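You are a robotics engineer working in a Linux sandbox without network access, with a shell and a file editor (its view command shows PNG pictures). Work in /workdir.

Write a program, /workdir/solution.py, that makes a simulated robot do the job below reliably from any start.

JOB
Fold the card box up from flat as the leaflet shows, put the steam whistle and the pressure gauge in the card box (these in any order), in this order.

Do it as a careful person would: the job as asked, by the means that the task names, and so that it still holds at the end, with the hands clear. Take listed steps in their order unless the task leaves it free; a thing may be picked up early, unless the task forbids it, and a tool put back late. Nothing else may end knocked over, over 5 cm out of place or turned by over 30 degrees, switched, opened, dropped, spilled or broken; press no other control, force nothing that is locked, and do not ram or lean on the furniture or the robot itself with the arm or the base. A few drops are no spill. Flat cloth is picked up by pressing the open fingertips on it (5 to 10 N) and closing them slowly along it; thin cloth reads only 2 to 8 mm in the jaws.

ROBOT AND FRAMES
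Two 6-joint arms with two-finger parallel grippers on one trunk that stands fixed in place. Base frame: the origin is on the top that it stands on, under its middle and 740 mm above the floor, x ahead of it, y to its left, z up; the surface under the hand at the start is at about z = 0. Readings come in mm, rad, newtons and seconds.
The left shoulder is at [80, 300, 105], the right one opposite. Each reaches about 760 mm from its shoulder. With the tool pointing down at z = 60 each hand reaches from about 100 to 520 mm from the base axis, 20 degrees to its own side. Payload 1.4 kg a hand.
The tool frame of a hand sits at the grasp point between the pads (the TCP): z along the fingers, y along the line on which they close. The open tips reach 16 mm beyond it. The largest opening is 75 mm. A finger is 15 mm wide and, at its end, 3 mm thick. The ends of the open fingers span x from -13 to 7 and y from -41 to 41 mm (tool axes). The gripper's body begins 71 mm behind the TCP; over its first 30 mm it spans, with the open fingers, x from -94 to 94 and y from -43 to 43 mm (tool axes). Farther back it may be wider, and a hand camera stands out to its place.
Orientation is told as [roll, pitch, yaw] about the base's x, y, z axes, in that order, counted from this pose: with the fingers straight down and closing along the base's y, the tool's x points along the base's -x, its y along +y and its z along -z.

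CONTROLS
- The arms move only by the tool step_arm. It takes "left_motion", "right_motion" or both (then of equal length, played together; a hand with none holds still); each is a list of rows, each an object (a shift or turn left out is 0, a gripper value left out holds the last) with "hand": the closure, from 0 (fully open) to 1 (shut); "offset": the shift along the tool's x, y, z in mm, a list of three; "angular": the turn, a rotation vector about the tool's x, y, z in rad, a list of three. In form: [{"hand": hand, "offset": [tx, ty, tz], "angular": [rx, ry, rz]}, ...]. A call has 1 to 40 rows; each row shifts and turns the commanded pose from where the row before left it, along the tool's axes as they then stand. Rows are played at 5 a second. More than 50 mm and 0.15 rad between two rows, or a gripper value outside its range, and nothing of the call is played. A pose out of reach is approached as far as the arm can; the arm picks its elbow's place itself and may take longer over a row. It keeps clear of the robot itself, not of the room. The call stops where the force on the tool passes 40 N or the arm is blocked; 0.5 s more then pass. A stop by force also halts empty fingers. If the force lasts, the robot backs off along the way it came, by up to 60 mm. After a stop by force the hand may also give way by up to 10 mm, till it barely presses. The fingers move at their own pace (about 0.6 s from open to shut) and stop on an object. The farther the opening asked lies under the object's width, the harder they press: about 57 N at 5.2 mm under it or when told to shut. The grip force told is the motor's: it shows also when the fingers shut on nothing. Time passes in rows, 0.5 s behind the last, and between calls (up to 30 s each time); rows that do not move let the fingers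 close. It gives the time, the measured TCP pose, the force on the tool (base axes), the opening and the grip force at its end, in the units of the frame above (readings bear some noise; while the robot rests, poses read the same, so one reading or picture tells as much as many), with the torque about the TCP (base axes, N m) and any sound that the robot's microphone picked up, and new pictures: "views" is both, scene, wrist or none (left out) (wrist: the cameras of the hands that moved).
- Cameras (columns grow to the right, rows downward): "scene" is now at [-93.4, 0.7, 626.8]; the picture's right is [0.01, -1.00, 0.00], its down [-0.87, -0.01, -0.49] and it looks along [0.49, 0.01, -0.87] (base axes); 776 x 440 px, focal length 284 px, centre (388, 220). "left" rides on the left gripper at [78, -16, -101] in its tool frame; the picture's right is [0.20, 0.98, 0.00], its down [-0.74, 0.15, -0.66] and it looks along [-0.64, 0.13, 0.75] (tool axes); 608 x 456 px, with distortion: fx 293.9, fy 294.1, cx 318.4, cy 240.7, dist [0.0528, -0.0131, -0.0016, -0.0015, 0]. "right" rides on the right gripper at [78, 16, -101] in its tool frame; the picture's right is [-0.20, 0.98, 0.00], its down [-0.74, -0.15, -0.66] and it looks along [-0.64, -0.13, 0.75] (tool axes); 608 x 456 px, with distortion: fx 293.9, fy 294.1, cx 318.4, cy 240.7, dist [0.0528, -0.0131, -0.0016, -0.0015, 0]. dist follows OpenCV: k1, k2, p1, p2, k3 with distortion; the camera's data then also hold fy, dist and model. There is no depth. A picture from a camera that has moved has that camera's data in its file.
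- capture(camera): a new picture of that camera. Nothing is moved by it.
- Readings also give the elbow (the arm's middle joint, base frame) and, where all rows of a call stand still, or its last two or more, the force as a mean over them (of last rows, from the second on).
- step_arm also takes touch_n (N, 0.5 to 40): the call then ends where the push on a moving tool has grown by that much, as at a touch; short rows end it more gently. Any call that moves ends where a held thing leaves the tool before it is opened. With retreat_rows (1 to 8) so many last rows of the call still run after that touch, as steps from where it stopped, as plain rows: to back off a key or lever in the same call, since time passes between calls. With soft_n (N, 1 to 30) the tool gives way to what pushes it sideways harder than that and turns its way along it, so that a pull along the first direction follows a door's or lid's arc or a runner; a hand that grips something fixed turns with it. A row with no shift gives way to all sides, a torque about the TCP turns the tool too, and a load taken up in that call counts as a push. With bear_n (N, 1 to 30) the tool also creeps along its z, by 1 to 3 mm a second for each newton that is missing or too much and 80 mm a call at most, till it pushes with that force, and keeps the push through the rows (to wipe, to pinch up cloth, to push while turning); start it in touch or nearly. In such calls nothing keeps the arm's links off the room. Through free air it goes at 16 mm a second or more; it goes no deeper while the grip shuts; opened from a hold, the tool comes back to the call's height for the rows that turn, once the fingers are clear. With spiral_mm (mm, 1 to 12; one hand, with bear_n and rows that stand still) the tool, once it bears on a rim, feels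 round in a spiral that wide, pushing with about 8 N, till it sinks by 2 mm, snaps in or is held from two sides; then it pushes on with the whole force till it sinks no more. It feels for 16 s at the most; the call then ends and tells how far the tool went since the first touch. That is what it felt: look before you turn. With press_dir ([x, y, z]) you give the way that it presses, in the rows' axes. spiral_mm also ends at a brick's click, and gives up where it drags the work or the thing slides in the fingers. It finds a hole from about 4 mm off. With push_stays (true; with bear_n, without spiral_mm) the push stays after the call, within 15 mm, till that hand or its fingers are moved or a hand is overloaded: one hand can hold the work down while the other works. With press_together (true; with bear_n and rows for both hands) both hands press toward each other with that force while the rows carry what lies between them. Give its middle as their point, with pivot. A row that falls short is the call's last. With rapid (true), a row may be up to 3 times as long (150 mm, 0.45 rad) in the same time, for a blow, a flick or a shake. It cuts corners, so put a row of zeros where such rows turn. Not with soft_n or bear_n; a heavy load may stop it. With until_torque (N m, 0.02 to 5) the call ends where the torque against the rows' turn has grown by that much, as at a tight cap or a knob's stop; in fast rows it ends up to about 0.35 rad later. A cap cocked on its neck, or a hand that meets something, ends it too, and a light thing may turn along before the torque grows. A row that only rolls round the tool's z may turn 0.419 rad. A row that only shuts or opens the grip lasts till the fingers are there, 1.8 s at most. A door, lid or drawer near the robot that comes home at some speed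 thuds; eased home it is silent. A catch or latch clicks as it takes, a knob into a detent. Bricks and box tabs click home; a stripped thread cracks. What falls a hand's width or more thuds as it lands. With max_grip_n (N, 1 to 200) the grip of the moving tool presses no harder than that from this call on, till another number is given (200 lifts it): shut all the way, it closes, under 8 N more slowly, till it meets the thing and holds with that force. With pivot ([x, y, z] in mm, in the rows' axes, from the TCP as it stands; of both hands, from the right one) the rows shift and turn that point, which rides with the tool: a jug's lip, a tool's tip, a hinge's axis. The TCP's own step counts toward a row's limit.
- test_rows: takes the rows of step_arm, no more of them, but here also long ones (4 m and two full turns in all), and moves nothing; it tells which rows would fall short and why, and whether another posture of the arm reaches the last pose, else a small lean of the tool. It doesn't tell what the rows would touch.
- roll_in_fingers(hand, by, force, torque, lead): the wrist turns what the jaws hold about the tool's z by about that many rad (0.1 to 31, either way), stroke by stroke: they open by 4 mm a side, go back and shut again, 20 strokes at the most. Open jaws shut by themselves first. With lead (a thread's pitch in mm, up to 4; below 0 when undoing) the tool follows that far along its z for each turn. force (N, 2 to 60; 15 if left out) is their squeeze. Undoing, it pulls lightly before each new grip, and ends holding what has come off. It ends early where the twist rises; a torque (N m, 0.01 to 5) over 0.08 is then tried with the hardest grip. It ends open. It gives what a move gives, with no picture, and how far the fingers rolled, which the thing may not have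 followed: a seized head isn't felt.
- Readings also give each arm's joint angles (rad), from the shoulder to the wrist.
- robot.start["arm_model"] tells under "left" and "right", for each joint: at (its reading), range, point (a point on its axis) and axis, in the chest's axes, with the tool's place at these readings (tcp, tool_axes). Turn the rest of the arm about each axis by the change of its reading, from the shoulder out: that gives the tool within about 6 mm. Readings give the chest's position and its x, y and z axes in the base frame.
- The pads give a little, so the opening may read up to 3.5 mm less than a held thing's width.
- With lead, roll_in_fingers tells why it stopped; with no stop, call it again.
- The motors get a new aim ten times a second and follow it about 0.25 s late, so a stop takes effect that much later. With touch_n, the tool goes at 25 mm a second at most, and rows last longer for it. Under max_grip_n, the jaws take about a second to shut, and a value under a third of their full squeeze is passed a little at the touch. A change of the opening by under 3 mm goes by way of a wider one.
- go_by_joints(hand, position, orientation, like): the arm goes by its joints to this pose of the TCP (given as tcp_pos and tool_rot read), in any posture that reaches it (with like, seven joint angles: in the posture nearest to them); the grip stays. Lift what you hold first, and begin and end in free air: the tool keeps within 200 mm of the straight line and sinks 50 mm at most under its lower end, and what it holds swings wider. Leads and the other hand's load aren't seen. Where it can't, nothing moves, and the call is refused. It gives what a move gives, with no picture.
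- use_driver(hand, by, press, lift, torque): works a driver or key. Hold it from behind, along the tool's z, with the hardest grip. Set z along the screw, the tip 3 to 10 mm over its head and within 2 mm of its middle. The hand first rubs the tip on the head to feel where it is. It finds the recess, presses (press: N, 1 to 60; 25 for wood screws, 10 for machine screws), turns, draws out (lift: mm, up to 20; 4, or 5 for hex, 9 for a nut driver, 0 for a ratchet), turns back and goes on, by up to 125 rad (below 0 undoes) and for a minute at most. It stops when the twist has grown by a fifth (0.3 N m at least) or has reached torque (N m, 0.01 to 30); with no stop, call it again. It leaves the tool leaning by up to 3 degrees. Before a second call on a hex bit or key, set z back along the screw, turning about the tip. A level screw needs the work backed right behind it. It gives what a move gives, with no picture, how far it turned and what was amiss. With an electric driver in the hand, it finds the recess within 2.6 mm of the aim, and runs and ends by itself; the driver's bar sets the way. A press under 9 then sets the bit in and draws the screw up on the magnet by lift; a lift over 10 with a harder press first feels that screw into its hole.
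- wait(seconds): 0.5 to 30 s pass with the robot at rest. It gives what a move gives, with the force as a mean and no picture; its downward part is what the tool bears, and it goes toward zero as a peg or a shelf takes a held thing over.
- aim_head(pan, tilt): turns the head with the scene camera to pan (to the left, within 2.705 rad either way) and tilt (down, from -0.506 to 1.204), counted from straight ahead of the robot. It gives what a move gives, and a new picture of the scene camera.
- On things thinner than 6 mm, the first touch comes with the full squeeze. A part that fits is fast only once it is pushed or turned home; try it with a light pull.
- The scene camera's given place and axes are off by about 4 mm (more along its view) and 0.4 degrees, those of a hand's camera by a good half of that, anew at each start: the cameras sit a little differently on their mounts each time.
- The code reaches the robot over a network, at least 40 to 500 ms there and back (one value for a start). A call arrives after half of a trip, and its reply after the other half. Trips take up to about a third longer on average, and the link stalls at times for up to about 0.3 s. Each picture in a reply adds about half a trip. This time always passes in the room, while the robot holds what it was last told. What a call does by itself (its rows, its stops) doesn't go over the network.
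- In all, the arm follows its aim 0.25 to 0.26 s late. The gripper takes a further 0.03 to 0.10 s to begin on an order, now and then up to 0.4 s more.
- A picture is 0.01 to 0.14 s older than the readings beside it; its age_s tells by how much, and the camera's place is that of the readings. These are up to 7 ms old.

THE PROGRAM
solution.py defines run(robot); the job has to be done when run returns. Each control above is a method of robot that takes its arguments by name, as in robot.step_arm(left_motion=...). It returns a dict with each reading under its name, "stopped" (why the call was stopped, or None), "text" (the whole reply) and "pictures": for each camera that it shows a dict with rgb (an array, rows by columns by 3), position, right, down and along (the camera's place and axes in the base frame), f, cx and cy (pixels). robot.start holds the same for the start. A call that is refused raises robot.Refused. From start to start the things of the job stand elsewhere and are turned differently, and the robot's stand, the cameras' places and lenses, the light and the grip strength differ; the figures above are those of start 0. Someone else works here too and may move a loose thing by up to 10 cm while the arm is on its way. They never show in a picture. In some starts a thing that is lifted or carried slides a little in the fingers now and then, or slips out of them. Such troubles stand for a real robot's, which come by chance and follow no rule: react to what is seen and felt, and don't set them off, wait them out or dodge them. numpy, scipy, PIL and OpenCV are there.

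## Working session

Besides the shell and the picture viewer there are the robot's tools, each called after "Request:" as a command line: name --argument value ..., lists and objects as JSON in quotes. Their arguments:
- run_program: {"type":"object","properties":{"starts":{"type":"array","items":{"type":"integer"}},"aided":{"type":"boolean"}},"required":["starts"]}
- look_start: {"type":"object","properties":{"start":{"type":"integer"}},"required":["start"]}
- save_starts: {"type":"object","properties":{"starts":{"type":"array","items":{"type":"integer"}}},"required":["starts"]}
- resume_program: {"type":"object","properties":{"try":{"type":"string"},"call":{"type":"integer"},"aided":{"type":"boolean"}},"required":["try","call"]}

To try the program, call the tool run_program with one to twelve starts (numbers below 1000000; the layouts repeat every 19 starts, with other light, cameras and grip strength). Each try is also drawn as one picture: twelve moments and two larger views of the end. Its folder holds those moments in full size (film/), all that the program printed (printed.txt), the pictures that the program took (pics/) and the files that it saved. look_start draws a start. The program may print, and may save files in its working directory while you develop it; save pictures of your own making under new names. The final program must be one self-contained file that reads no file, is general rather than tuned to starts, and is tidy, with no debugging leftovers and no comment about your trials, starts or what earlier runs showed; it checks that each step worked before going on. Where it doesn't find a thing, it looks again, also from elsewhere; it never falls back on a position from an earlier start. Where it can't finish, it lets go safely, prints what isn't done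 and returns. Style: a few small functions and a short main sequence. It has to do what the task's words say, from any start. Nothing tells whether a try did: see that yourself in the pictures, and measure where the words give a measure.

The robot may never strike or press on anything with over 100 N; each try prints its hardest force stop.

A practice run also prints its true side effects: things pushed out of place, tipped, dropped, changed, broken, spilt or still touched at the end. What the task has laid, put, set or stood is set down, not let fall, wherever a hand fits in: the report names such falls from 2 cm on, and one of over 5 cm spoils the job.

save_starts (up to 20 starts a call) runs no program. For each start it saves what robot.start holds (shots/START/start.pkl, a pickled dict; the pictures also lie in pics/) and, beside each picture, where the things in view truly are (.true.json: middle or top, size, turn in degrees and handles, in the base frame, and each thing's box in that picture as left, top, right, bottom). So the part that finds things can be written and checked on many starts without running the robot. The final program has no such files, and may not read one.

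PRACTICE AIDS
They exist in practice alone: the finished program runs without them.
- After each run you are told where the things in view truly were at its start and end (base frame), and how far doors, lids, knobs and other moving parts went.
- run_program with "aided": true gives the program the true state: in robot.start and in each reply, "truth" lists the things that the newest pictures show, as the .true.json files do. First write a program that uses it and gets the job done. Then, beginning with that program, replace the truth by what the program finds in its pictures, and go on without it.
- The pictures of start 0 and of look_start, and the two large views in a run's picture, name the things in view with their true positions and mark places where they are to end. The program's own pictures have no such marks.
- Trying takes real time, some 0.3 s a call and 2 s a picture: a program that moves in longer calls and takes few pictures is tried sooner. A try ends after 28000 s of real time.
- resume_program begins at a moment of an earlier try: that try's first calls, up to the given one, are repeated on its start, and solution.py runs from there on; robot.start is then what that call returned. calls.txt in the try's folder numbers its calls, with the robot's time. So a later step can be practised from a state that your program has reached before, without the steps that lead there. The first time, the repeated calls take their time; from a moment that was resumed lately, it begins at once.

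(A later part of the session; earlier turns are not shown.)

```bash
cd /workdir; ls; ls src dev runs; wc -l src/*.py dev/*.py
```

```text
__pycache__
dev
pics
runs
shots
solution.py
src
start0
dev:
base.py
dbg.py
e1.py
e10.py
e11.py
e12.py
e2.py
e3.py
e4.py
e5.py
e6.py
e7.py
e8.py
e9.py
fit0.py
kin.py
last.sh
lib.py
mk.sh
mont.py
viz.py

runs:
002_start0
003_start0
004_start0
005_start0
006_start0
007_start0
007_start10
008_start0
009_start0
010_start0
011_start0
012_start0
013_start0
014_start0
015_start0
016_start0
017_start0
018_start0
019_start0

src:
a_geom.py
b_arm.py
c_card.py
d_world.py
e_move.py
f_fold.py
   78 src/a_geom.py
  105 src/b_arm.py
  102 src/c_card.py
  190 src/d_world.py
  159 src/e_move.py
  154 src/f_fold.py
   64 dev/base.py
   55 dev/dbg.py
   17 dev/e1.py
   45 dev/e10.py
   24 dev/e11.py
    4 dev/e12.py
   18 dev/e2.py
   11 dev/e3.py
   18 dev/e4.py
   26 dev/e5.py
   21 dev/e6.py
   17 dev/e7.py
   34 dev/e8.py
   41 dev/e9.py
   56 dev/fit0.py
   26 dev/kin.py
   17 dev/lib.py
   10 dev/mont.py
   30 dev/viz.py
 1322 total
```

```bash
cd /workdir; cat src/a_geom.py src/b_arm.py src/c_card.py
```

```text
import cv2
import numpy as np
from scipy.spatial.transform import Rotation

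# Lengths are in mm and forces in N. Angles are in rad, except fold angles and
# hand attitudes, which are in degrees.
LEFT, RIGHT = 1, -1
NAME = {LEFT: "left", RIGHT: "right"}
UP = np.array([0.0, 0.0, 1.0])
TOOL_DOWN = np.diag([-1.0, 1.0, -1.0])


class Trouble(Exception):
    """A step that could not be brought to its end."""


def vec(*values):
    return np.array(values, float)


def turn(vector):
    return cv2.Rodrigues(np.asarray(vector, float))[0]


def turn_vector(matrix):
    return Rotation.from_matrix(matrix).as_rotvec()


def attitude(yaw, pitch=0.0, roll=0.0):
    """Tool axes: yaw is where the fingers' sloping side points, pitch leans the tips that way."""
    return Rotation.from_euler("xyz", [roll, -pitch, yaw], degrees=True).as_matrix() @ TOOL_DOWN


def heading_of(tool):
    return np.degrees(np.arctan2(-tool[1, 0], -tool[0, 0]))


def wrap(angle, period=2 * np.pi):
    return (angle + period / 2) % period - period / 2


class Camera:
    """A picture and the place that it was taken from."""

    def __init__(self, picture, position=None, axes=None):
        self.picture = picture
        self.rgb = picture["rgb"]
        self.position = np.array(picture["position"], float) if position is None else position
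        self.axes = np.array([picture[k] for k in ("right", "down", "along")], float) if axes is None else axes
        self.focal = vec(picture["f"], picture.get("fy", picture["f"]))
        self.centre = vec(picture["cx"], picture["cy"])
        self.dist = np.array(picture.get("dist", [0] * 5), float)

    def project(self, points):
        local = (np.asarray(points, float) - self.position) @ self.axes.T
        depth = np.maximum(local[..., 2], 1.0)
        x, y = local[..., 0] / depth, local[..., 1] / depth
        k1, k2, p1, p2 = self.dist[:4]
        r2 = np.minimum(x * x + y * y, 2.5)
        gain = 1 + k1 * r2 + k2 * r2 * r2
        bent = np.stack([x * gain + 2 * p1 * x * y + p2 * (r2 + 2 * x * x),
                         y * gain + 2 * p2 * x * y + p1 * (r2 + 2 * y * y)], -1)
        return np.where(local[..., 2:] > 5, np.clip(bent, -9, 9) * self.focal + self.centre, -1e4)

    def rays(self, pixels):
        ideal = (np.asarray(pixels, float).reshape(-1, 1, 2) - self.centre) / self.focal
        ideal = cv2.undistortPoints(ideal, np.eye(3), self.dist).reshape(-1, 2)
        return np.c_[ideal, np.ones(len(ideal))] @ self.axes

    def on_plane(self, pixels, height):
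        rays = self.rays(pixels)
        return self.position + rays * ((height - self.position[2]) / np.minimum(rays[:, 2:], -1e-3))

    def inside(self, pixels, margin=4):
        size = np.array(self.rgb.shape[1::-1])
        return ((pixels > margin) & (pixels < size - 1 - margin)).all(-1)


# ---------------------------------------------------------------- arms

JOINTS = [0, 1, 3, 4, 5, 6]
STIFFNESS = vec(80, 80, 80, 10, 10, 10) * 1000      # N mm per rad
FRICTION_LAG = np.radians([0.25, 0.58, 0.54, 0.33, 0.48, 0.43])
OPENING = 75.0
TIP = vec(0, 0, 16)                                 # middle of the fingertips' end, tool axes


class Arm:
    """Kinematics of one arm, with what it reads and what it was last told."""

    def __init__(self, start, side):
        self.side, self.name = side, NAME[side]
        model = start["arm_model"][self.name]
        chest, origin = np.array(start["chest axes"]).T, np.array(start["chest position"])
        self.home = np.array(model["at"])[JOINTS]
        self.range = np.array(model["range"])[JOINTS]
        self.points = np.array(model["point"])[JOINTS] @ chest.T + origin
        axes = np.array(model["axis"])[JOINTS] @ chest.T
        self.axes = axes / np.linalg.norm(axes, axis=1, keepdims=True)
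        self.tcp = chest @ model["tcp"] + origin
        self.tool = Rotation.from_matrix(chest @ np.array(model["tool_axes"]).T).as_matrix()
        self.joints, self.aim, self.meant = self.home.copy(), self.home.copy(), self.home.copy()
        self.lag, self.trim = np.zeros(6), np.zeros(6)
        self.width, self.gap, self.force = OPENING, OPENING, np.zeros(3)
        self.load = np.zeros((2, 3))
        self.mount, self.adrift = None, False

    def chain(self, joints):
        """TCP, tool axes, and a point and the axis of every joint."""
        rotation, shift, points, axes = np.eye(3), np.zeros(3), [], []
        for point, axis, angle in zip(self.points, self.axes, joints - self.home):
            points.append(rotation @ point + shift)
            axes.append(rotation @ axis)
            step = turn(axis * angle)
            shift = shift + rotation @ (point - step @ point)
            rotation = rotation @ step
        return rotation @ self.tcp + shift, rotation @ self.tool, np.array(points), np.array(axes)

    def tip(self, joints):
        tcp, tool = self.chain(joints)[:2]
        return tcp + tool @ TIP, tool

    def solve(self, tip, tool, joints, limits=None):
        """Joint angles that bring the fingertips nearest to a pose, and by how much they miss it."""
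        limits = self.range if limits is None else limits
        for _ in range(40):
            tcp, now, points, axes = self.chain(joints)
            here = tcp + now @ TIP
            error = np.r_[tip - here, 100 * turn_vector(tool @ now.T)]
            if np.linalg.norm(error) < 0.05:
                break
            jacobian = np.r_[np.cross(axes, here - points).T, 100 * axes.T]
            step = np.linalg.solve(jacobian.T @ jacobian + 16 * np.eye(6), jacobian.T @ error)
            joints = np.clip(joints + step * min(1, 0.4 / np.abs(step).max()), *limits.T)
        return joints, np.linalg.norm(error)

    def give(self, joints, force, torque=(0, 0, 0)):
        """How far the soft joints must be led for the fingertips to push with a force."""
        tcp, tool, points, axes = self.chain(joints)
        return (np.cross(axes, tcp + tool @ TIP - points) @ force + axes @ torque) / STIFFNESS

    def read(self, reply):
        self.joints = np.array(reply[self.name + "_joint angles"])[JOINTS]
        self.width = reply[self.name + "_width"]
        self.force = np.array(reply[self.name + "_force"])

    def lead(self, joints, force, torque):
        """The aim that brings the joints, against their friction and softness, to these angles under this load."""
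        step = joints - self.meant
        self.lag = np.clip(self.lag + 3 * step, -FRICTION_LAG, FRICTION_LAG)
        self.trim = self.trim * np.exp(-np.abs(step).max() / 0.3)
        self.meant, self.load = joints, np.array([force, torque])
        return np.clip(joints + self.lag + self.trim + self.give(joints, force, torque), *(self.range + (0.02, -0.02)).T)

    def let_be(self):
        """After a call that was cut short, take the aim from the readings."""
        self.meant, self.aim, self.adrift = self.joints.copy(), self.joints.copy(), True
        self.lag, self.trim, self.load = np.zeros(6), np.zeros(6), np.zeros((2, 3))

    def rows_needed(self, aim):
        (p0, r0), (p1, r1) = self.chain(self.aim)[:2], self.chain(aim)[:2]
        return 1 + int(max(np.linalg.norm(p1 - p0) / 45, np.linalg.norm(turn_vector(r0.T @ r1)) / 0.14))

    def row_to(self, aim, gap):
        (p0, r0), (p1, r1) = self.chain(self.aim)[:2], self.chain(aim)[:2]
        self.aim, self.gap = aim, gap
        return {"offset": (r0.T @ (p1 - p0)).tolist(), "angular": turn_vector(r0.T @ r1).tolist(),
                "hand": float(np.clip(1 - gap / OPENING, 0, 1))}


def hand_hulls(width):
    """Convex pieces of a hand in tool axes, the two fingers' first."""
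    hulls = []
    for sections in ([(14, -4, 3), (-20, -32, 8)], [(-20, -32, 8), (-42, -52, 17), (-72, -94, 27)]):
        for side in (1, -1):
            hulls.append([(x, side * (width / 2 + y), z) for z, back, thick in sections
                          for x in (7, back) for y in (0, thick)])
    hulls.append([(x, y, z) for x in (8, -96) for y in (-50, 50) for z in (-70, -106)])
    hulls.append([(x, y, z) for x in (-12, -78) for y in (-32, 32) for z in (-106, -225)])
    hulls.append([(x, y, z) for x in (0, 108) for y in (-30, 30) for z in (-96, -132)])
    return [np.array(hull, float) for hull in hulls]


# ---------------------------------------------------------------- the blank
# The box's own frame: origin under the floor's middle, x across, y along, z up.

THICK = 3.0
HALF_WIDTH, HALF_LENGTH = 61.5, 93.2
WALL_EDGE, EAR_CREASE, TOP_CREASE, INNER_CREASE, INNER_EDGE = 109.5, 90.0, 141.3, 148.0, 194.3
NEAR, FAR = -1, 1
WALLS = [("wall", s) for s in (NEAR, FAR)]
EARS = [("ear", s, t) for t in (LEFT, RIGHT) for s in (NEAR, FAR)]
ENDS = [(part, t) for t in (LEFT, RIGHT) for part in ("outer", "top", "inner")]
HINGES = WALLS + EARS + ENDS
PANELS = ["floor"] + HINGES


def describe(panel):
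    """A panel's parent, a point and the axis of its crease, its outline and its cut edges, all laid flat."""
    if panel == "floor":
        outline = [(s * HALF_WIDTH, t * HALF_LENGTH) for s, t in ((1, 1), (-1, 1), (-1, -1), (1, -1))]
        slot = [(19.5, 84.5), (19.5, 89.1), (45.2, 89.1), (45.2, 84.5), (19.5, 84.5)]
        cuts = [(vec(*slot[::s * t][i]) * (s, t), vec(*slot[::s * t][i + 1]) * (s, t))
                for s in (1, -1) for t in (1, -1) for i in range(4)]
        return None, None, None, np.array(outline), cuts
    kind, s, t = panel[0], panel[1], panel[-1]
    if kind == "wall":
        parent, mirror, cut = "floor", (s, 1), [1]
        outline = [(HALF_WIDTH, -EAR_CREASE), (WALL_EDGE, -EAR_CREASE), (WALL_EDGE, EAR_CREASE), (HALF_WIDTH, EAR_CREASE)]
    elif kind == "ear":
        parent, mirror, cut = ("wall", s), (s, t), [1, 2, 3, 5]
        outline = [(64.9, EAR_CREASE), (107.5, EAR_CREASE), (105.4, 122.4), (91.6, 147.5), (68, 147.5), (64.9, 143.5)]
    else:
        parent, mirror, cut, y0, y1, x0, x1 = {
            "outer": ("floor", (1, t), [1, 3], HALF_LENGTH, TOP_CREASE, 63, 63),
            "top": (("outer", t), (1, t), [], TOP_CREASE, INNER_CREASE, 59.1, 58.7),
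            "inner": (("top", t), (1, t), [1, 2, 3], INNER_CREASE, INNER_EDGE, 58.7, 55.9)}[kind]
        outline = [(-x0, y0), (x0, y0), (x1, y1), (-x1, y1)]
    cuts = [(outline[i], outline[(i + 1) % len(outline)]) for i in cut]
    if kind == "inner":
        tab = INNER_EDGE + 3.1
        cuts[1:2] = [((a, y), (b, y)) for a, b, y in ((55.9, 46, INNER_EDGE), (41, 24, tab), (18, -18, INNER_EDGE),
                                                     (-24, -41, tab), (-46, -55.9, INNER_EDGE))]
    cuts = [(vec(*a) * mirror, vec(*b) * mirror)[::mirror[0] * mirror[1]] for a, b in cuts]
    outline = (np.array(outline, float) * mirror)[::mirror[0] * mirror[1]]
    if kind == "wall":
        return parent, vec(s * HALF_WIDTH, 0, THICK / 2), vec(0, -s, 0), outline, cuts
    return parent, vec(0, np.abs(outline[:, 1]).min() * t, THICK / 2), vec(t, 0, 0), outline, cuts


SHAPE = {panel: describe(panel) for panel in PANELS}


def edge_samples(spacing=4.0):
    """Points along all cut edges: their panel's number, place, and the edge's direction."""
    samples = []
    for number, panel in enumerate(PANELS):
        for a, b in SHAPE[panel][4]:
            length = np.linalg.norm(b - a)
            count = max(1, int(length / spacing))
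            samples += [(number, *(a + (b - a) * (i + 0.5) / count), *((b - a) / length)) for i in range(count)]
    samples = np.array(samples)
    return samples[:, 0].astype(int), samples[:, 1:3], samples[:, 3:5]


EDGE_PANEL, EDGE_POINT, EDGE_ALONG = edge_samples()


def carried_by(panel):
    return [] if panel == "floor" else [panel] + carried_by(SHAPE[panel][0])


CARRIES = np.array([[hinge in carried_by(panel) for hinge in HINGES] for panel in PANELS])


def panel_frames(folds, rotation=np.eye(3), origin=np.zeros(3)):
    """For every panel the turn and shift that take it from the flat blank to its place."""
    frames = {"floor": (rotation, origin)}
    for panel in HINGES:
        parent, point, axis = SHAPE[panel][:3]
        bend, (rotation, origin) = turn(axis * np.radians(folds.get(panel, 0))), frames[parent]
        frames[panel] = rotation @ bend, origin + rotation @ (point - bend @ point)
    return frames


def within(outline, points, margin=0.0):
    along = np.roll(outline, -1, 0) - outline
    along /= np.linalg.norm(along, axis=1, keepdims=True)
    offset = points[..., None, :2] - outline
    return (along[:, 0] * offset[..., 1] - along[:, 1] * offset[..., 0] > -margin).all(-1)


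def hidden(frames, eye, points, owners):
    """Which points lie behind another panel, seen from the eye."""
    covered = np.zeros(len(points), bool)
    for number, panel in enumerate(PANELS):
        rotation, origin = frames[panel]
        start = (eye - origin) @ rotation - UP * THICK / 2
        end = (points - origin) @ rotation - UP * THICK / 2
        crosses = (end[:, 2] * np.sign(start[2]) < -1) & (owners != number)
        share = start[2] / np.where(crosses, start[2] - end[:, 2], 1)
        covered |= crosses & within(SHAPE[panel][3], start + (end - start) * share[:, None], 2)
    return covered
```

```bash
cd /workdir; cat src/d_world.py src/e_move.py
```

```text
# ---------------------------------------------------------------- seeing the box

BOX, FOLDS, HEAD = slice(0, 3), slice(3, 15), slice(27, 33)
SLACK = {LEFT: slice(15, 21), RIGHT: slice(21, 27)}


def card_coloured(rgb):
    red, green, blue = np.moveaxis(np.asarray(rgb, np.float32), -1, 0)
    return (red - green > 0.06 * red) & (green > blue) & (red > 45)


def find_edges(image, pixels, normals, reach):
    """For every pixel, how far along its normal the card's face ends, and whether it does."""
    steps = np.arange(-reach.max() - 3, reach.max() + 3.01, 0.5)
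    line = pixels[:, None] + steps[:, None] * normals[:, None]
    side = normals[:, None, ::-1] * (1, -1)
    colours = sum(cv2.remap(image, (line + k * side).astype(np.float32), None, cv2.INTER_LINEAR,
                            borderMode=cv2.BORDER_REPLICATE) for k in (-1, 0, 1)) / 3
    red, steps = colours[..., 0], steps[6:-6]
    drop = (red[:, 4:-8] - red[:, 8:-4]) / (red[:, 4:-8] + 20) * card_coloured(colours[:, :-12])
    score = (np.minimum(drop, 0.5) * np.exp(-0.5 * (steps / reach[:, None]) ** 2) + 0.2 * drop)
    best, rows = np.argmax(score * (np.abs(steps) <= reach[:, None]), 1), np.arange(len(pixels))
    slope = np.pad(red[:, 5:-7] - red[:, 7:-5], ((0, 0), (1, 1)), constant_values=-1e3)
    for _ in range(3):
        best = best + np.argmax([slope[rows, best + k] for k in range(3)], 0) - 1
    before, peak, after = (slope[rows, best + k] for k in range(3))
    shift = np.clip(0.25 * (before - after) / np.minimum(before - 2 * peak + after, -1e-6), -0.25, 0.25)
    return steps[best] + shift, drop[rows, best] > 0.13


class World:
    """A Kalman estimate of the box's place, its folds, and what the arms and the head misread."""

    def __init__(self, arms):
        self.arms = arms
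        self.state = np.zeros(33)
        self.cover = np.diag(np.r_[30, 30, 0.2, [0.01] * 12, [np.radians(3)] * 12, [3] * 3, [0.006] * 3] ** 2)

    def doubt(self, part, spread):
        index = np.arange(len(self.state))[part]
        self.cover[index, index] += np.square(spread)

    def fold(self, hinge):
        return self.state[FOLDS][HINGES.index(hinge)]

    def expect(self, hinge, angle, spread):
        index = FOLDS.start + HINGES.index(hinge)
        self.state[index] = angle
        self.cover[index, :] = self.cover[:, index] = 0
        self.cover[index, index] = spread ** 2

    def frame(self, state=None):
        x, y, yaw = (self.state if state is None else state)[BOX]
        return turn(UP * yaw), vec(x, y, 0)

    def panels(self, state=None):
        state = self.state if state is None else state
        return panel_frames(dict(zip(HINGES, state[FOLDS])), *self.frame(state))

    def true_joints(self, arm, state=None):
        return arm.joints + (self.state if state is None else state)[SLACK[arm.side]]

    def camera(self, picture, arm, state=None):
        state = self.state if state is None else state
        if arm is None:
            given, error = Camera(picture), state[HEAD]
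            return Camera(picture, given.position + error[:3] @ given.axes, given.axes @ turn(error[3:] @ given.axes).T)
        tcp, tool = arm.chain(self.true_joints(arm, state))[:2]
        return Camera(picture, tcp + tool @ arm.mount[0], arm.mount[1] @ tool.T)

    def robot_mask(self, camera, viewer):
        mask = np.zeros(camera.rgb.shape[:2], np.uint8)
        for arm in self.arms.values():
            tcp, tool, points, _ = arm.chain(self.true_joints(arm))
            hulls = [hull @ tool.T + tcp for hull in hand_hulls(arm.width)]
            if arm is viewer:
                hulls = hulls[:4]
            else:
                cube = 30 * np.r_[np.eye(3), -np.eye(3)] * 1.4
                hulls += [np.r_[a + cube, b + cube] for a, b in zip(points[:4], points[1:5])]
            layer = np.zeros_like(mask)
            for hull in hulls:
                pixels = camera.project(hull)
                if (pixels > -9999).all():
                    cv2.fillConvexPoly(layer, cv2.convexHull(pixels.astype(np.int32)), 1)
            mask |= cv2.dilate(layer, np.ones((9, 9), np.uint8))
        return mask

    def edges_in_view(self, camera, arm, state):
        """The cut edges that a camera should see: pixels, normals, and how they shift with the state."""
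        frames = self.panels(state)
        rotation = np.array([frames[p][0] for p in PANELS])[EDGE_PANEL]
        origin = np.array([frames[p][1] for p in PANELS])[EDGE_PANEL]
        place = np.einsum("nij,nj->ni", rotation[..., :2], EDGE_POINT) + origin
        sight = camera.position - place
        facing = (sight * rotation[..., 2]).sum(1) / np.linalg.norm(sight, axis=1)
        place += rotation[..., 2] * THICK * (facing > 0)[:, None]
        pixels = camera.project(place)
        keep = np.flatnonzero(camera.inside(pixels) & (np.abs(facing) > 0.1))
        keep = keep[~hidden(frames, camera.position, place[keep], EDGE_PANEL[keep])]
        place, pixels, rotation = place[keep], pixels[keep], rotation[keep]
        shift = np.stack([camera.project(place + 0.1 * axis) - pixels for axis in np.eye(3)], -1) / 0.1
        along = np.einsum("nai,nij,nj->na", shift, rotation[..., :2], EDGE_ALONG[keep])
        out = np.einsum("nai,nij,nj->na", shift, rotation[..., :2], EDGE_ALONG[keep, ::-1] * (1, -1))
        normals = along[:, ::-1] * (1, -1) / np.maximum(np.linalg.norm(along, axis=1, keepdims=True), 1e-9)
        normals *= np.sign((normals * out).sum(1))[:, None]
        gain = np.einsum("na,nai->ni", normals, shift)

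        def about(points, axes):
            return np.einsum("ni,nki->nk", gain, np.cross(axes, place[:, None] - points))

        jacobian = np.zeros((len(keep), len(state)))
        jacobian[:, BOX] = np.c_[gain[:, :2], about(frames["floor"][1][None], UP[None])]
        creases = np.array([(frames[h][0] @ SHAPE[h][1] + frames[h][1], frames[h][0] @ SHAPE[h][2]) for h in HINGES])
        jacobian[:, FOLDS] = np.radians(about(creases[:, 0], creases[:, 1])) * CARRIES[EDGE_PANEL[keep]]
        if arm is None:
            jacobian[:, HEAD] = -np.c_[gain @ camera.axes.T, about(camera.position[None], camera.axes)]
        else:
            jacobian[:, SLACK[arm.side]] = -about(*arm.chain(self.true_joints(arm, state))[2:])
        return pixels, normals, jacobian, EDGE_PANEL[keep]

    def fit(self, views, state=None):
        """Fit the state to the card's edges in (picture, arm) views; give it, its covariance and the matches."""
        images = [cv2.GaussianBlur(picture["rgb"].astype(np.float32), (0, 0), 0.7) for picture, _ in views]
        masks = [self.robot_mask(self.camera(picture, arm), arm) for picture, arm in views]
        state = (self.state if state is None else state).copy()
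        prior = np.linalg.inv(self.cover)
        for limit in (40, 28, 18, 12, 8, 5, 3, 2.5, 2.5):
            found = []
            for (picture, arm), image, mask in zip(views, images, masks):
                camera = self.camera(picture, arm, state)
                pixels, normals, jacobian, owners = self.edges_in_view(camera, arm, state)
                if not len(pixels):
                    continue
                reach = np.clip(2.5 * np.sqrt(((jacobian @ self.cover) * jacobian).sum(1)), 2.5, limit)
                offset, good = find_edges(image, pixels, normals, reach)
                at = np.clip(pixels + normals * offset[:, None], 0, np.array(mask.shape[::-1]) - 1)
                good &= camera.inside(at) & (mask[at[:, 1].astype(int), at[:, 0].astype(int)] == 0)
                free = mask[pixels[:, 1].astype(int), pixels[:, 0].astype(int)] == 0
                found.append((offset, jacobian, good, reach / 4, owners, free))
            if not found:
                return self.state, self.cover, np.zeros(len(PANELS)), np.zeros(len(PANELS))
            offset, jacobian, good, scale, owners, free = (np.concatenate(part) for part in zip(*found))
            step = np.zeros(len(state))
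            for _ in range(6):
                weight = good / (scale ** 2 + (offset - jacobian @ step) ** 2) / 3
                information = prior + (jacobian.T * weight) @ jacobian
                step = np.linalg.solve(information, jacobian.T @ (weight * offset) + prior @ (self.state - state))
            state += step
        matched = good & (np.abs(offset - jacobian @ step) < 1.3)
        return (state, np.linalg.inv(information), np.bincount(owners[matched & free], minlength=len(PANELS)),
                np.bincount(owners[free], minlength=len(PANELS)))


def finger_apex(camera, guess):
    """The pixel of a fingertip's end near a guess, or None."""
    x, y = np.round(guess).astype(int)
    patch = cv2.resize(camera.rgb[y - 20:y + 30, x - 22:x + 23].astype(np.float32), None, fx=4, fy=4,
                       interpolation=cv2.INTER_CUBIC).max(-1)
    patch = cv2.GaussianBlur(patch, (0, 0), 2)
    finger, ground = np.percentile(patch[-60:], 25), np.percentile(patch[:40], 30)
    if ground - finger < 12:
        return None
    _, labels = cv2.connectedComponents((patch < finger + 0.5 * (ground - finger)).astype(np.uint8))
    rows, columns = np.nonzero(labels == np.bincount(labels[-1], minlength=2)[1:].argmax() + 1)
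    if not len(rows) or rows.min() < 8:
        return None
    end = rows < rows.min() + 8
    return vec(x - 22, y - 20) + (vec(columns[end].mean(), rows.min()) + 0.5) / 4 - 0.5


def measure_mount(arm, picture):
    """Where the hand's camera sits on the tool, put right by the open fingertips that it sees."""
    tcp, tool = arm.chain(arm.joints)[:2]
    given = Camera(picture)
    camera = Camera(picture, (given.position - tcp) @ tool, given.axes @ tool)
    arm.mount = camera.position, camera.axes
    ends = np.array([(7, side * (arm.width / 2 + 1.3), 14) for side in (-1, 1)])
    seen = [finger_apex(camera, pixel) for pixel in camera.project(ends)]
    if any(pixel is None for pixel in seen):
        return False
    jacobian = np.stack([(camera.project(ends - axis) - camera.project(ends)).ravel() for axis in np.eye(3)], 1)
    error = (np.array(seen) - camera.project(ends)).ravel()
    shift = np.linalg.solve(jacobian.T @ jacobian + 0.1 * np.eye(3), jacobian.T @ error)
    if np.abs(error - jacobian @ shift).max() > 2 or np.linalg.norm(shift) > 9:
        return False
    arm.mount = camera.position + shift, camera.axes
    return True


# ---------------------------------------------------------------- moving

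class Pose:
    """Where the fingertips go, how the hand is turned, its opening, and the force that it applies."""

    def __init__(self, tip, tool, gap=0.0, force=(0, 0, 0), torque=(0, 0, 0)):
        self.tip, self.tool, self.gap, self.force, self.torque = vec(*tip), tool, gap, vec(*force), vec(*torque)

    def moved(self, shift=(0, 0, 0), **changes):
        return Pose(**{**vars(self), "tip": self.tip + shift, **changes})

    def within(self, rotation, origin):
        return Pose(origin + rotation @ self.tip, rotation @ self.tool, self.gap,
                    rotation @ self.force, rotation @ self.torque)

    def toward(self, other, share):
        def between(name):
            return getattr(self, name) * (1 - share) + getattr(other, name) * share

        return Pose(between("tip"), self.tool @ turn(share * turn_vector(self.tool.T @ other.tool)),
                    other.gap, between("force"), between("torque"))


class Cell:
    """The robot, moved in true poses: what the arms misread, their friction and their softness are allowed for."""

    def __init__(self, robot):
        self.robot = robot
        self.arms = {side: Arm(robot.start, side) for side in NAME}
        self.world = World(self.arms)
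        self.reply = robot.start
        for arm in self.arms.values():
            arm.read(robot.start)
            measure_mount(arm, robot.start["pictures"][arm.name])

    def take(self, reply):
        self.reply = reply
        for arm in self.arms.values():
            before = arm.joints
            arm.read(reply)
            moved = np.abs(arm.joints - before)
            self.world.doubt(SLACK[arm.side], np.minimum(moved, np.radians(0.2)) + 0.025 * moved)

    def slack(self, side):
        return self.world.state[SLACK[side]]

    def meant(self, side):
        arm = self.arms[side]
        return Pose(*arm.tip(arm.meant + self.slack(side)), arm.gap, *arm.load)

    def actual(self, side):
        arm = self.arms[side]
        return Pose(*arm.tip(arm.joints + self.slack(side)), arm.width, *arm.load)

    def at_box(self, pose):
        return pose.within(*self.world.frame())

    def to_box(self, pose):
        rotation, origin = self.world.frame()
        return pose.within(rotation.T, -rotation.T @ origin)

    def reach(self, side, poses, joints=None):
        """The joint readings along poses, and the worst miss."""
        arm, slack = self.arms[side], self.slack(side)
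        limits = arm.range + slack[:, None] + (0.04, -0.04)
        path, worst = [arm.meant if joints is None else joints], 0.0
        for pose in poses:
            joints, miss = arm.solve(pose.tip, pose.tool, path[-1] + slack, limits)
            path.append(joints - slack)
            worst = max(worst, miss)
        return path[1:], worst

    def move(self, paths, step=25.0, rest=1, loosely=False, **options):
        """Lead one or both hands through their poses (base frame), by about step mm a row."""
        paths = {side: [self.meant(side)] + (path if isinstance(path, list) else [path]) for side, path in paths.items()}
        poses = {side: [] for side in paths}
        for leg in range(1, max(len(path) for path in paths.values()) + rest):
            legs = {side: (path[min(leg - 1, len(path) - 1)], path[min(leg, len(path) - 1)]) for side, path in paths.items()}
            count = max(max(np.linalg.norm(b.tip - a.tip) / step, np.linalg.norm(b.force - a.force) / 4,
                            np.linalg.norm(turn_vector(a.tool.T @ b.tool)) / min(0.12, step / 100), 1)
                        for a, b in legs.values())
            count = int(np.ceil(count - 1e-6))
            for side, (a, b) in legs.items():
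                poses[side] += [a.toward(b, (i + 1) / count) for i in range(count)]
        reached = {side: self.reach(side, poses[side]) for side in paths}
        for side, (_, miss) in reached.items():
            if miss > 6 and not loosely:
                raise Trouble(f"a pose is out of the {NAME[side]} arm's reach")
        self.play({side: [(self.arms[side].lead(joints, pose.force, pose.torque), pose.gap)
                                 for joints, pose in zip(reached[side][0], poses[side])] for side in paths}, **options)

    def go(self, side, poses, **options):
        """Lead one hand through poses given in the box's frame."""
        self.move({side: [self.at_box(pose) for pose in (poses if isinstance(poses, list) else [poses])]}, **options)

    def play(self, aims, **options):
        """Send (joint aim, opening) lists as rows, split where they are too long."""
        rows = {side: [] for side in aims}
        for both in zip(*aims.values()):
            count = max(self.arms[side].rows_needed(aim) for side, (aim, _) in zip(aims, both))
            for side, (aim, gap) in zip(aims, both):
                arm = self.arms[side]
                rows[side] += [arm.row_to(part, gap) for part in np.linspace(arm.aim, aim, count + 1)[1:]]
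        for first in range(0, len(next(iter(rows.values()))), 40):
            motions = {NAME[side] + "_motion": some[first:first + 40] for side, some in rows.items()}
            self.take(self.robot.step_arm(**motions, views="none", **options))
            if self.reply["stopped"] or any("out of reach" in key for key in self.reply):
                for side in rows:
                    self.arms[side].let_be()
                raise Trouble(self.reply["stopped"] or "a pose was out of reach")

    def anchor(self, side):
        """In free air, make the robot's commanded pose the arm's aim again."""
        arm = self.arms[side]
        tcp, tool = arm.chain(arm.aim)[:2]
        self.take(self.robot.go_by_joints(
            hand=arm.name, position=tcp.tolist(), like=np.insert(arm.aim, 2, 0).tolist(),
            orientation=Rotation.from_matrix(tool @ TOOL_DOWN).as_euler("xyz").tolist()))
        arm.adrift = False

    def withdraw(self, side, height=80.0):
        """Let go and draw the hand up and out of the work."""
        arm, here = self.arms[side], self.actual(side)
        loose = Pose(here.tip, here.tool, min(OPENING, arm.width + 10) if arm.width > 1 else 0)
        if here.tip[2] < height - 15:
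            back = loose.moved(-here.tool[:, 2] * 20)
            upright = attitude(heading_of(here.tool), 15)
            above = Pose((*back.tip[:2], height), upright, loose.gap)
            self.move({side: [loose, back, back.toward(above, 0.5).moved(15 * UP), above]}, step=15, loosely=True, max_grip_n=200)
        if arm.adrift:
            self.anchor(side)

    def settle(self, side, tolerance=0.8, tries=3):
        """Work off what friction has left of a move through free air."""
        arm = self.arms[side]
        for _ in range(tries):
            if np.linalg.norm(arm.tip(arm.meant)[0] - arm.tip(arm.joints)[0]) < tolerance:
                break
            error = (arm.meant - arm.joints) * (np.abs(arm.meant - arm.joints) > 0.0012)
            onward = error * arm.lag > 0
            lag = np.where(error == 0, arm.lag, np.sign(error) * FRICTION_LAG)
            arm.trim = arm.trim + error * np.where(onward & (lag == arm.lag), 1, 0.5)
            arm.lag = lag
            self.move({side: self.meant(side)}, rest=1)

    def picture(self, side=None):
        name = NAME.get(side, "scene")
        return self.robot.capture(camera=name)["pictures"][name], self.arms.get(side)

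    def look(self, *sides):
        """Bring the estimate up to date from the named hands' cameras (None: the head's)."""
        views = [self.picture(side) for side in sides]
        state, cover, matched, expected = self.world.fit(views)
        if matched.sum() >= 25 and matched.sum() > 0.5 * expected.sum():
            self.world.state, self.world.cover = state, cover
            return True
        return False
```

```bash
cd /workdir; cat src/f_fold.py dev/dbg.py dev/e12.py dev/mk.sh dev/last.sh dev/lib.py dev/mont.py
```

```text
# ---------------------------------------------------------------- folding

WORK_PLACE = vec(270, 0, 0)      # x, y and yaw of the box where both arms reach all its creases
FLAP = 48.0                      # height of a wall
INNER, MIDDLE, OUTER = -1, 0, 1


def set_after(bend):
    """The angle that a crease springs back to."""
    return max(0.0, 0.6 * (bend - 15))


class Crease:
    """A level crease of the box, and poses of a hand whose fingers close across it."""

    def __init__(self, side, point, out, heading):
        self.side, self.point, self.out, self.heading = side, vec(*point), vec(*out), heading

    def ray(self, angle):
        return self.out * np.cos(np.radians(angle)) + UP * np.sin(np.radians(angle))

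    def pose(self, point, finger, lean, span, pitch=0.0, force=(0, 0, 0), gap=None):
        """One finger's tip at a point, the tips leaning outward by lean and span apart."""
        tool = turn(np.cross(self.out, UP) * np.radians(lean)) @ attitude(self.heading, pitch)
        offset = finger * self.ray(lean) * span / 2
        return Pose(point - offset, tool, span if gap is None else gap, force, np.cross(offset, force))


def slide(cell, target):
    """Press both hands on the blank and slide it toward a place, turning it by 35 degrees at most."""
    here = cell.world.state[BOX].copy()
    swing = np.clip(target[2] - here[2], -0.6, 0.6)
    middle = vec(np.clip(target[0] + 10 - here[0], -45, 45), 0, THICK)
    spots = {side: turn(-UP * (here[2] + swing / 2)) @ (middle + (0, 98 * side, 0)) for side in NAME}

    def hands(place, height=0.0, press=0.0):
        return {side: Pose(turn(UP * place[2]) @ spots[side] + (*place[:2], height), attitude(-80 * side, 22), 0, -press * UP)
                for side in NAME}

    def lead(stages, **options):
        cell.move({side: [stage[side] for stage in stages] for side in NAME}, **options)

    lead([hands(here, 80)])
    cell.look(LEFT, RIGHT, None)
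    lead([hands(cell.world.state[BOX], 15)])
    cell.look(LEFT, RIGHT)
    here = cell.world.state[BOX].copy()
    there = vec(*target[:2], here[2] + swing)
    lead([hands(here), hands(here, 0, 7)], step=6, rest=0)
    cell.world.state[BOX] = there
    cell.world.doubt(BOX, vec(8, 8, 0.05))
    lead([hands(place, 0, 7) for place in np.linspace(here, there, 5)], step=12)
    lead([hands(there), hands(there, 80)], step=20)
    cell.look(LEFT, RIGHT, None)
    note(cell, "free slid", LEFT, RIGHT)


def park(cell, side):
    cell.withdraw(side)
    cell.move({side: Pose((300, 290 * side, 110), attitude(-30 * side, 10), cell.arms[side].gap)}, step=40)


def fork(cell, crease, hinge, lean, pitch, inset=10.0, press=24.0):
    """One finger holds the card down inside a crease; the other takes the flap's edge and rolls it up."""
    side, arm, angle = crease.side, cell.arms[crease.side], cell.world.fold(hinge)
    span = inset + FLAP * np.cos(np.radians(angle + 3)) + THICK / 2 * np.sin(np.radians(angle))

    def pose(lean, span, press=0.0, gap=None):
        return crease.pose(crease.point - inset * crease.out + UP * THICK / 2, INNER, lean, span, pitch, -press * UP, gap)

    wide = span + 9
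    cell.go(side, pose(-3, wide).moved(14 * UP))
    cell.look(side)
    cell.go(side, pose(-3, wide).moved(4 * UP), step=5)
    cell.settle(side)
    cell.look(side)
    flat = pose(-3, wide, press / 2).moved(torque=(0, 0, 0))
    cell.go(side, [pose(-3, wide), flat, pose(-3, wide, press), pose(-3, span, press, 0)], step=4, rest=4, max_grip_n=6)
    note(cell, "gripped", side)
    held = arm.width
    cell.go(side, [pose(part, held * (1 - part / 330), np.interp(part, (15, 40), (press, 14)), 0)
                   for part in np.linspace(-3, lean, 2 + int(lean / 7))], step=12, rest=0, max_grip_n=11)
    note(cell, f"rolled {lean}", side)
    held = arm.width
    cell.go(side, [pose(lean, span, 10) for span in np.arange(held + 4, held + 18, 4)]
            + [pose(lean, held + 16), pose(lean / 2, 70).moved(20 * UP), pose(0, 70).moved(45 * UP)], step=15)
    reached = angle + 1.2 * (lean + 3)
    cell.world.expect(hinge, max(angle, set_after(reached)), 8)
    cell.world.doubt(BOX, vec(6, 6, 0.03))
    cell.look(side, None)
    note(cell, "free", side)


def overbend(cell, crease, hinge, bend, pitch=15.0):
    """Take a half-raised wall between the fingers, lay it over inward, and press it on with one fingertip."""
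    side, angle = crease.side, cell.world.fold(hinge)

    def on_face(angle, radius, lean, span, force=0.0, gap=None):
        normal = crease.ray(angle + 90)
        point = crease.point + radius * crease.ray(angle) - normal * THICK / 2
        return crease.pose(point, OUTER, lean, span, pitch, force * (normal * (0.3, 0.3, 1)), gap)

    def astride(span, press=0.0, gap=None):
        return crease.pose(crease.point - 8 * crease.out + UP * THICK / 2, INNER, 0, span, pitch, -press * UP, gap)

    span = 8 + FLAP * np.cos(np.radians(angle)) + 12
    cell.go(side, [astride(span).moved(50 * UP), astride(span).moved(12 * UP)])
    cell.look(side)
    cell.go(side, [astride(span), astride(span, 12)], step=5)
    cell.go(side, [astride(part, 12) for part in np.arange(span - 4, 14, -4)], max_grip_n=14)
    note(cell, "astride", side)
    cell.go(side, [on_face(90, 8, 0, 10), on_face(90, 20, 0, 6), on_face(90, 34, 0, 3, gap=4)], step=6)
    note(cell, "pinched", side)
    cell.go(side, [on_face(90 + lean, 34, lean, 3, gap=4) for lean in (12, 24, 36)], step=10)
    note(cell, "laid", side)
    cell.go(side, [on_face(130, 35, 28, 12, 3), on_face(134, 36, 18, 22, 4), on_face(140, 36, 5, 32, 5)], step=6, max_grip_n=200)
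    note(cell, "handed", side)
    cell.go(side, [on_face(part, 36, 5, 32, 6) for part in np.linspace(145, bend, 3)], step=5, rest=3)
    note(cell, "pressed", side)
    cell.go(side, [on_face(part, 36, 5, 40) for part in np.arange(bend, 95, -12)]
            + [on_face(85, 36, 0, 50).moved(8 * crease.out), on_face(85, 70, 0, 60).moved(8 * crease.out)], step=12)
    cell.world.expect(hinge, set_after(bend), 6)
    cell.world.doubt(BOX, vec(6, 6, 0.04))
    cell.look(side, None)
    note(cell, "free", side)


def recover(cell, hinges):
    for side in NAME:
        cell.withdraw(side)
    for hinge in hinges:
        cell.world.expect(hinge, cell.world.fold(hinge) + 5, 20)
    cell.world.doubt(BOX, vec(10, 10, 0.05))
    cell.look(LEFT, RIGHT, None)
    note(cell, "free recovered")


def raise_wall(cell, wall):
    side, hinge = RIGHT, ("wall", wall)
    crease = Crease(side, (wall * HALF_WIDTH, 0, THICK / 2), (wall, 0, 0), -90 * side)
    cell.go(side, crease.pose(crease.point + 75 * UP, INNER, 0, 70, 10))
    cell.look(side)
    for _ in range(8):
        angle = cell.world.fold(hinge)
        try:
            if angle > 78:
                return
            if angle > 35:
                overbend(cell, crease, hinge, 158, 10 if wall == FAR else 15)
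            else:
                fork(cell, crease, hinge, *((20, 0) if angle < 3 else (40, 0 if wall == FAR else 12)))
        except Trouble as trouble:
            note(cell, str(trouble)[:60], side)
            recover(cell, [hinge])
import pickle, copy
LOG = open('log.txt', 'w'); REC = []
def log(*a): print(*a, file=LOG, flush=True)
def fmt(a, n=1): return '(' + ','.join(f'{x:.{n}f}' for x in a) + ')'
def true_state(c):
    T = {t['name']: t for t in c.reply.get('truth', []) or []}; out = {}
    if not hasattr(c, 'flip') and 'card box' in T: c.flip = 1 if np.cos(np.radians(T['card box']['yaw'] + 90) - c.world.state[2]) > 0 else -1
    f = getattr(c, 'flip', 1); S = {-f: 'front', f: 'back'}; E = {f: 'left', -f: 'right'}
    for h in HINGES:
        n = {'wall': lambda: f'{S[h[1]]} wall', 'ear': lambda: f'{E[h[2]]} {S[h[1]]} ear', 'outer': lambda: f'{E[h[1]]} outer wall', 'top': lambda: f'{E[h[1]]} wall top', 'inner': lambda: f'{E[h[1]]} inner wall'}[h[0]]()
        if 'card box ' + n in T: out[h] = T['card box ' + n]['now']
    return out, T.get('card box')
def short(h): return {'wall': lambda: 'NF'[h[1] > 0], 'ear': lambda: 'e' + 'nf'[h[1] > 0] + 'rl'[h[2] > 0]}.get(h[0], lambda: h[0][0] + 'rl'[h[1] > 0])()
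def show(c, tag, *sides):
    r = c.reply; t = f"[{tag}] {r['clock']:.0f}s #{getattr(c, 'calls', 0)}" + ''; R = c.world.frame()[0]
    for s in sides:
        a, m = c.to_box(c.actual(s)), c.to_box(c.meant(s))
        t += f" | {NAME[s][0]} {fmt(a.tip)} e={fmt(a.tip - m.tip)} F={fmt(R.T @ c.arms[s].force, 0)} w={a.gap:.0f}"
    f, b = true_state(c)
    t += ' | ' + ' '.join(f'{short(h)}={v:.0f}' for h, v in f.items() if abs(v) > 1.5)
    if b: t += f" box={int(b['centre'][0])},{int(b['centre'][1])},{int(b['centre'][2])},{b['yaw']:.0f},{b['tilt']}"
    log(t)
    for k, v in r.items():
        if isinstance(v, str) and k not in ('text', 'stopped') and not k.startswith('stop'): log('     !!', k[:22], v)
class Spy:
    def __init__(s, robot): s.robot = robot; s.start = robot.start; s.cell = None
    def __getattr__(s, name):
        def call(**kw):
            r = getattr(s.robot, name)(**kw); c = s.cell
            if c is not None:
                c.calls = getattr(c, 'calls', 0) + 1
                if 'truth' in r and name == 'capture': c.reply = dict(c.reply, truth=r['truth'])
                REC.append(dict(name=name, n=c.calls, r=r, arms={k: copy.deepcopy(vars(a)) for k, a in c.arms.items()}, state=c.world.state.copy(), cover=c.world.cover.copy(), true=true_state(c)))
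            return r
        return call
def begin(robot, cheat=True):
    spy = Spy(robot); c = Cell(spy); spy.cell = c
    if cheat:
        t = next(t for t in robot.start['truth'] if t['name'] == 'card box')
        c.world.state[BOX] = t['centre'][0], t['centre'][1], wrap(np.radians(t['yaw'] + 90), np.pi)
        c.world.cover[:3, :3] = np.diag([1, 1, .01]) ** 2
    return c
def note(c, tag, *sides):
    show(c, tag, *sides)
    if tag.startswith('free'): log('      est', ' '.join(f'{short(h)}={c.world.fold(h):.0f}' for h in HINGES if abs(c.world.fold(h)) > 1.5), fmt(c.world.state[:2], 0), round(np.degrees(c.world.state[2])))
def sync(c, spread=2):
    for h, v in true_state(c)[0].items(): c.world.expect(h, v, spread if abs(v) > 1 else .3)
def run(robot):
    try: main(robot)
    except Exception as e:
        import traceback; log('EXC', repr(e), [(f.name, f.lineno) for f in traceback.extract_tb(e.__traceback__)], traceback.extract_tb(e.__traceback__)[1].line[:150])
    finally:
        for x in REC:
            if 'pictures' in x['r']: x['r'] = dict(x['r'], pictures={k: dict(p, rgb=cv2.imencode('.jpg', p['rgb'], [1, 97])[1]) for k, p in x['r']['pictures'].items()})
        pickle.dump(REC, open('rec.pkl', 'wb'))
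def main(robot):
    c = begin(robot)
    slide(c, WORK_PLACE); park(c, LEFT)
    raise_wall(c, FAR); raise_wall(c, NEAR); c.picture()
cd /workdir; cat src/[a-y]_*.py dev/dbg.py dev/$1.py > solution.py; python3 -m py_compile solution.py
cd /workdir; date; N=$(ls runs | sort -V | tail -1 | cut -d_ -f1); for R in runs/${N}_*; do echo $R; cut -c1-${1:-260} $R/log.txt; tail -5 $R/printed.txt; done
import glob, pickle, json, time, os
for _f in sorted(glob.glob('/workdir/src/*.py')): exec(compile(open(_f).read(), _f, 'exec'))
np.set_printoptions(precision=2, suppress=True, linewidth=220)
def start(s): return pickle.load(open(f'/workdir/shots/{s}/start.pkl', 'rb'))
def save(f, im): cv2.imwrite(f, im[:, :, ::-1])
def grid(ims, n, sc=1):
    ims = [cv2.resize(i, None, fx=sc, fy=sc, interpolation=cv2.INTER_AREA) for i in ims]
    h = max(i.shape[0] for i in ims); w = max(i.shape[1] for i in ims)
    M = np.zeros((h*((len(ims)+n-1)//n), w*n, 3), np.uint8)
    for k, i in enumerate(ims): M[k//n*h:k//n*h+i.shape[0], k%n*w:k%n*w+i.shape[1]] = i
    return M
def records(run):
    R = pickle.load(open(glob.glob(f'/workdir/runs/{run}*/rec.pkl')[0], 'rb'))
    for x in R:
        for p in x['r'].get('pictures', {}).values():
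            if p['rgb'].ndim < 3: p['rgb'] = cv2.imdecode(p['rgb'], 1)
    return R
import sys
from PIL import Image, ImageDraw
out=sys.argv[1]; cols=int(sys.argv[2]); sc=float(sys.argv[3]); fs=sys.argv[4:]
ims=[Image.open(f).convert('RGB') for f in fs]
ims=[im.resize((int(im.width*sc),int(im.height*sc)),Image.LANCZOS) for im in ims]
w=max(i.width for i in ims);h=max(i.height for i in ims)
M=Image.new('RGB',(w*cols,h*((len(ims)+cols-1)//cols)))
for i,(im,f) in enumerate(zip(ims,fs)):
    ImageDraw.Draw(im).text((3,3),'/'.join(f.split('/')[-3:]).replace('pics/',''),fill=(255,255,0)); M.paste(im,((i%cols)*w,(i//cols)*h))
M.save(out)
```

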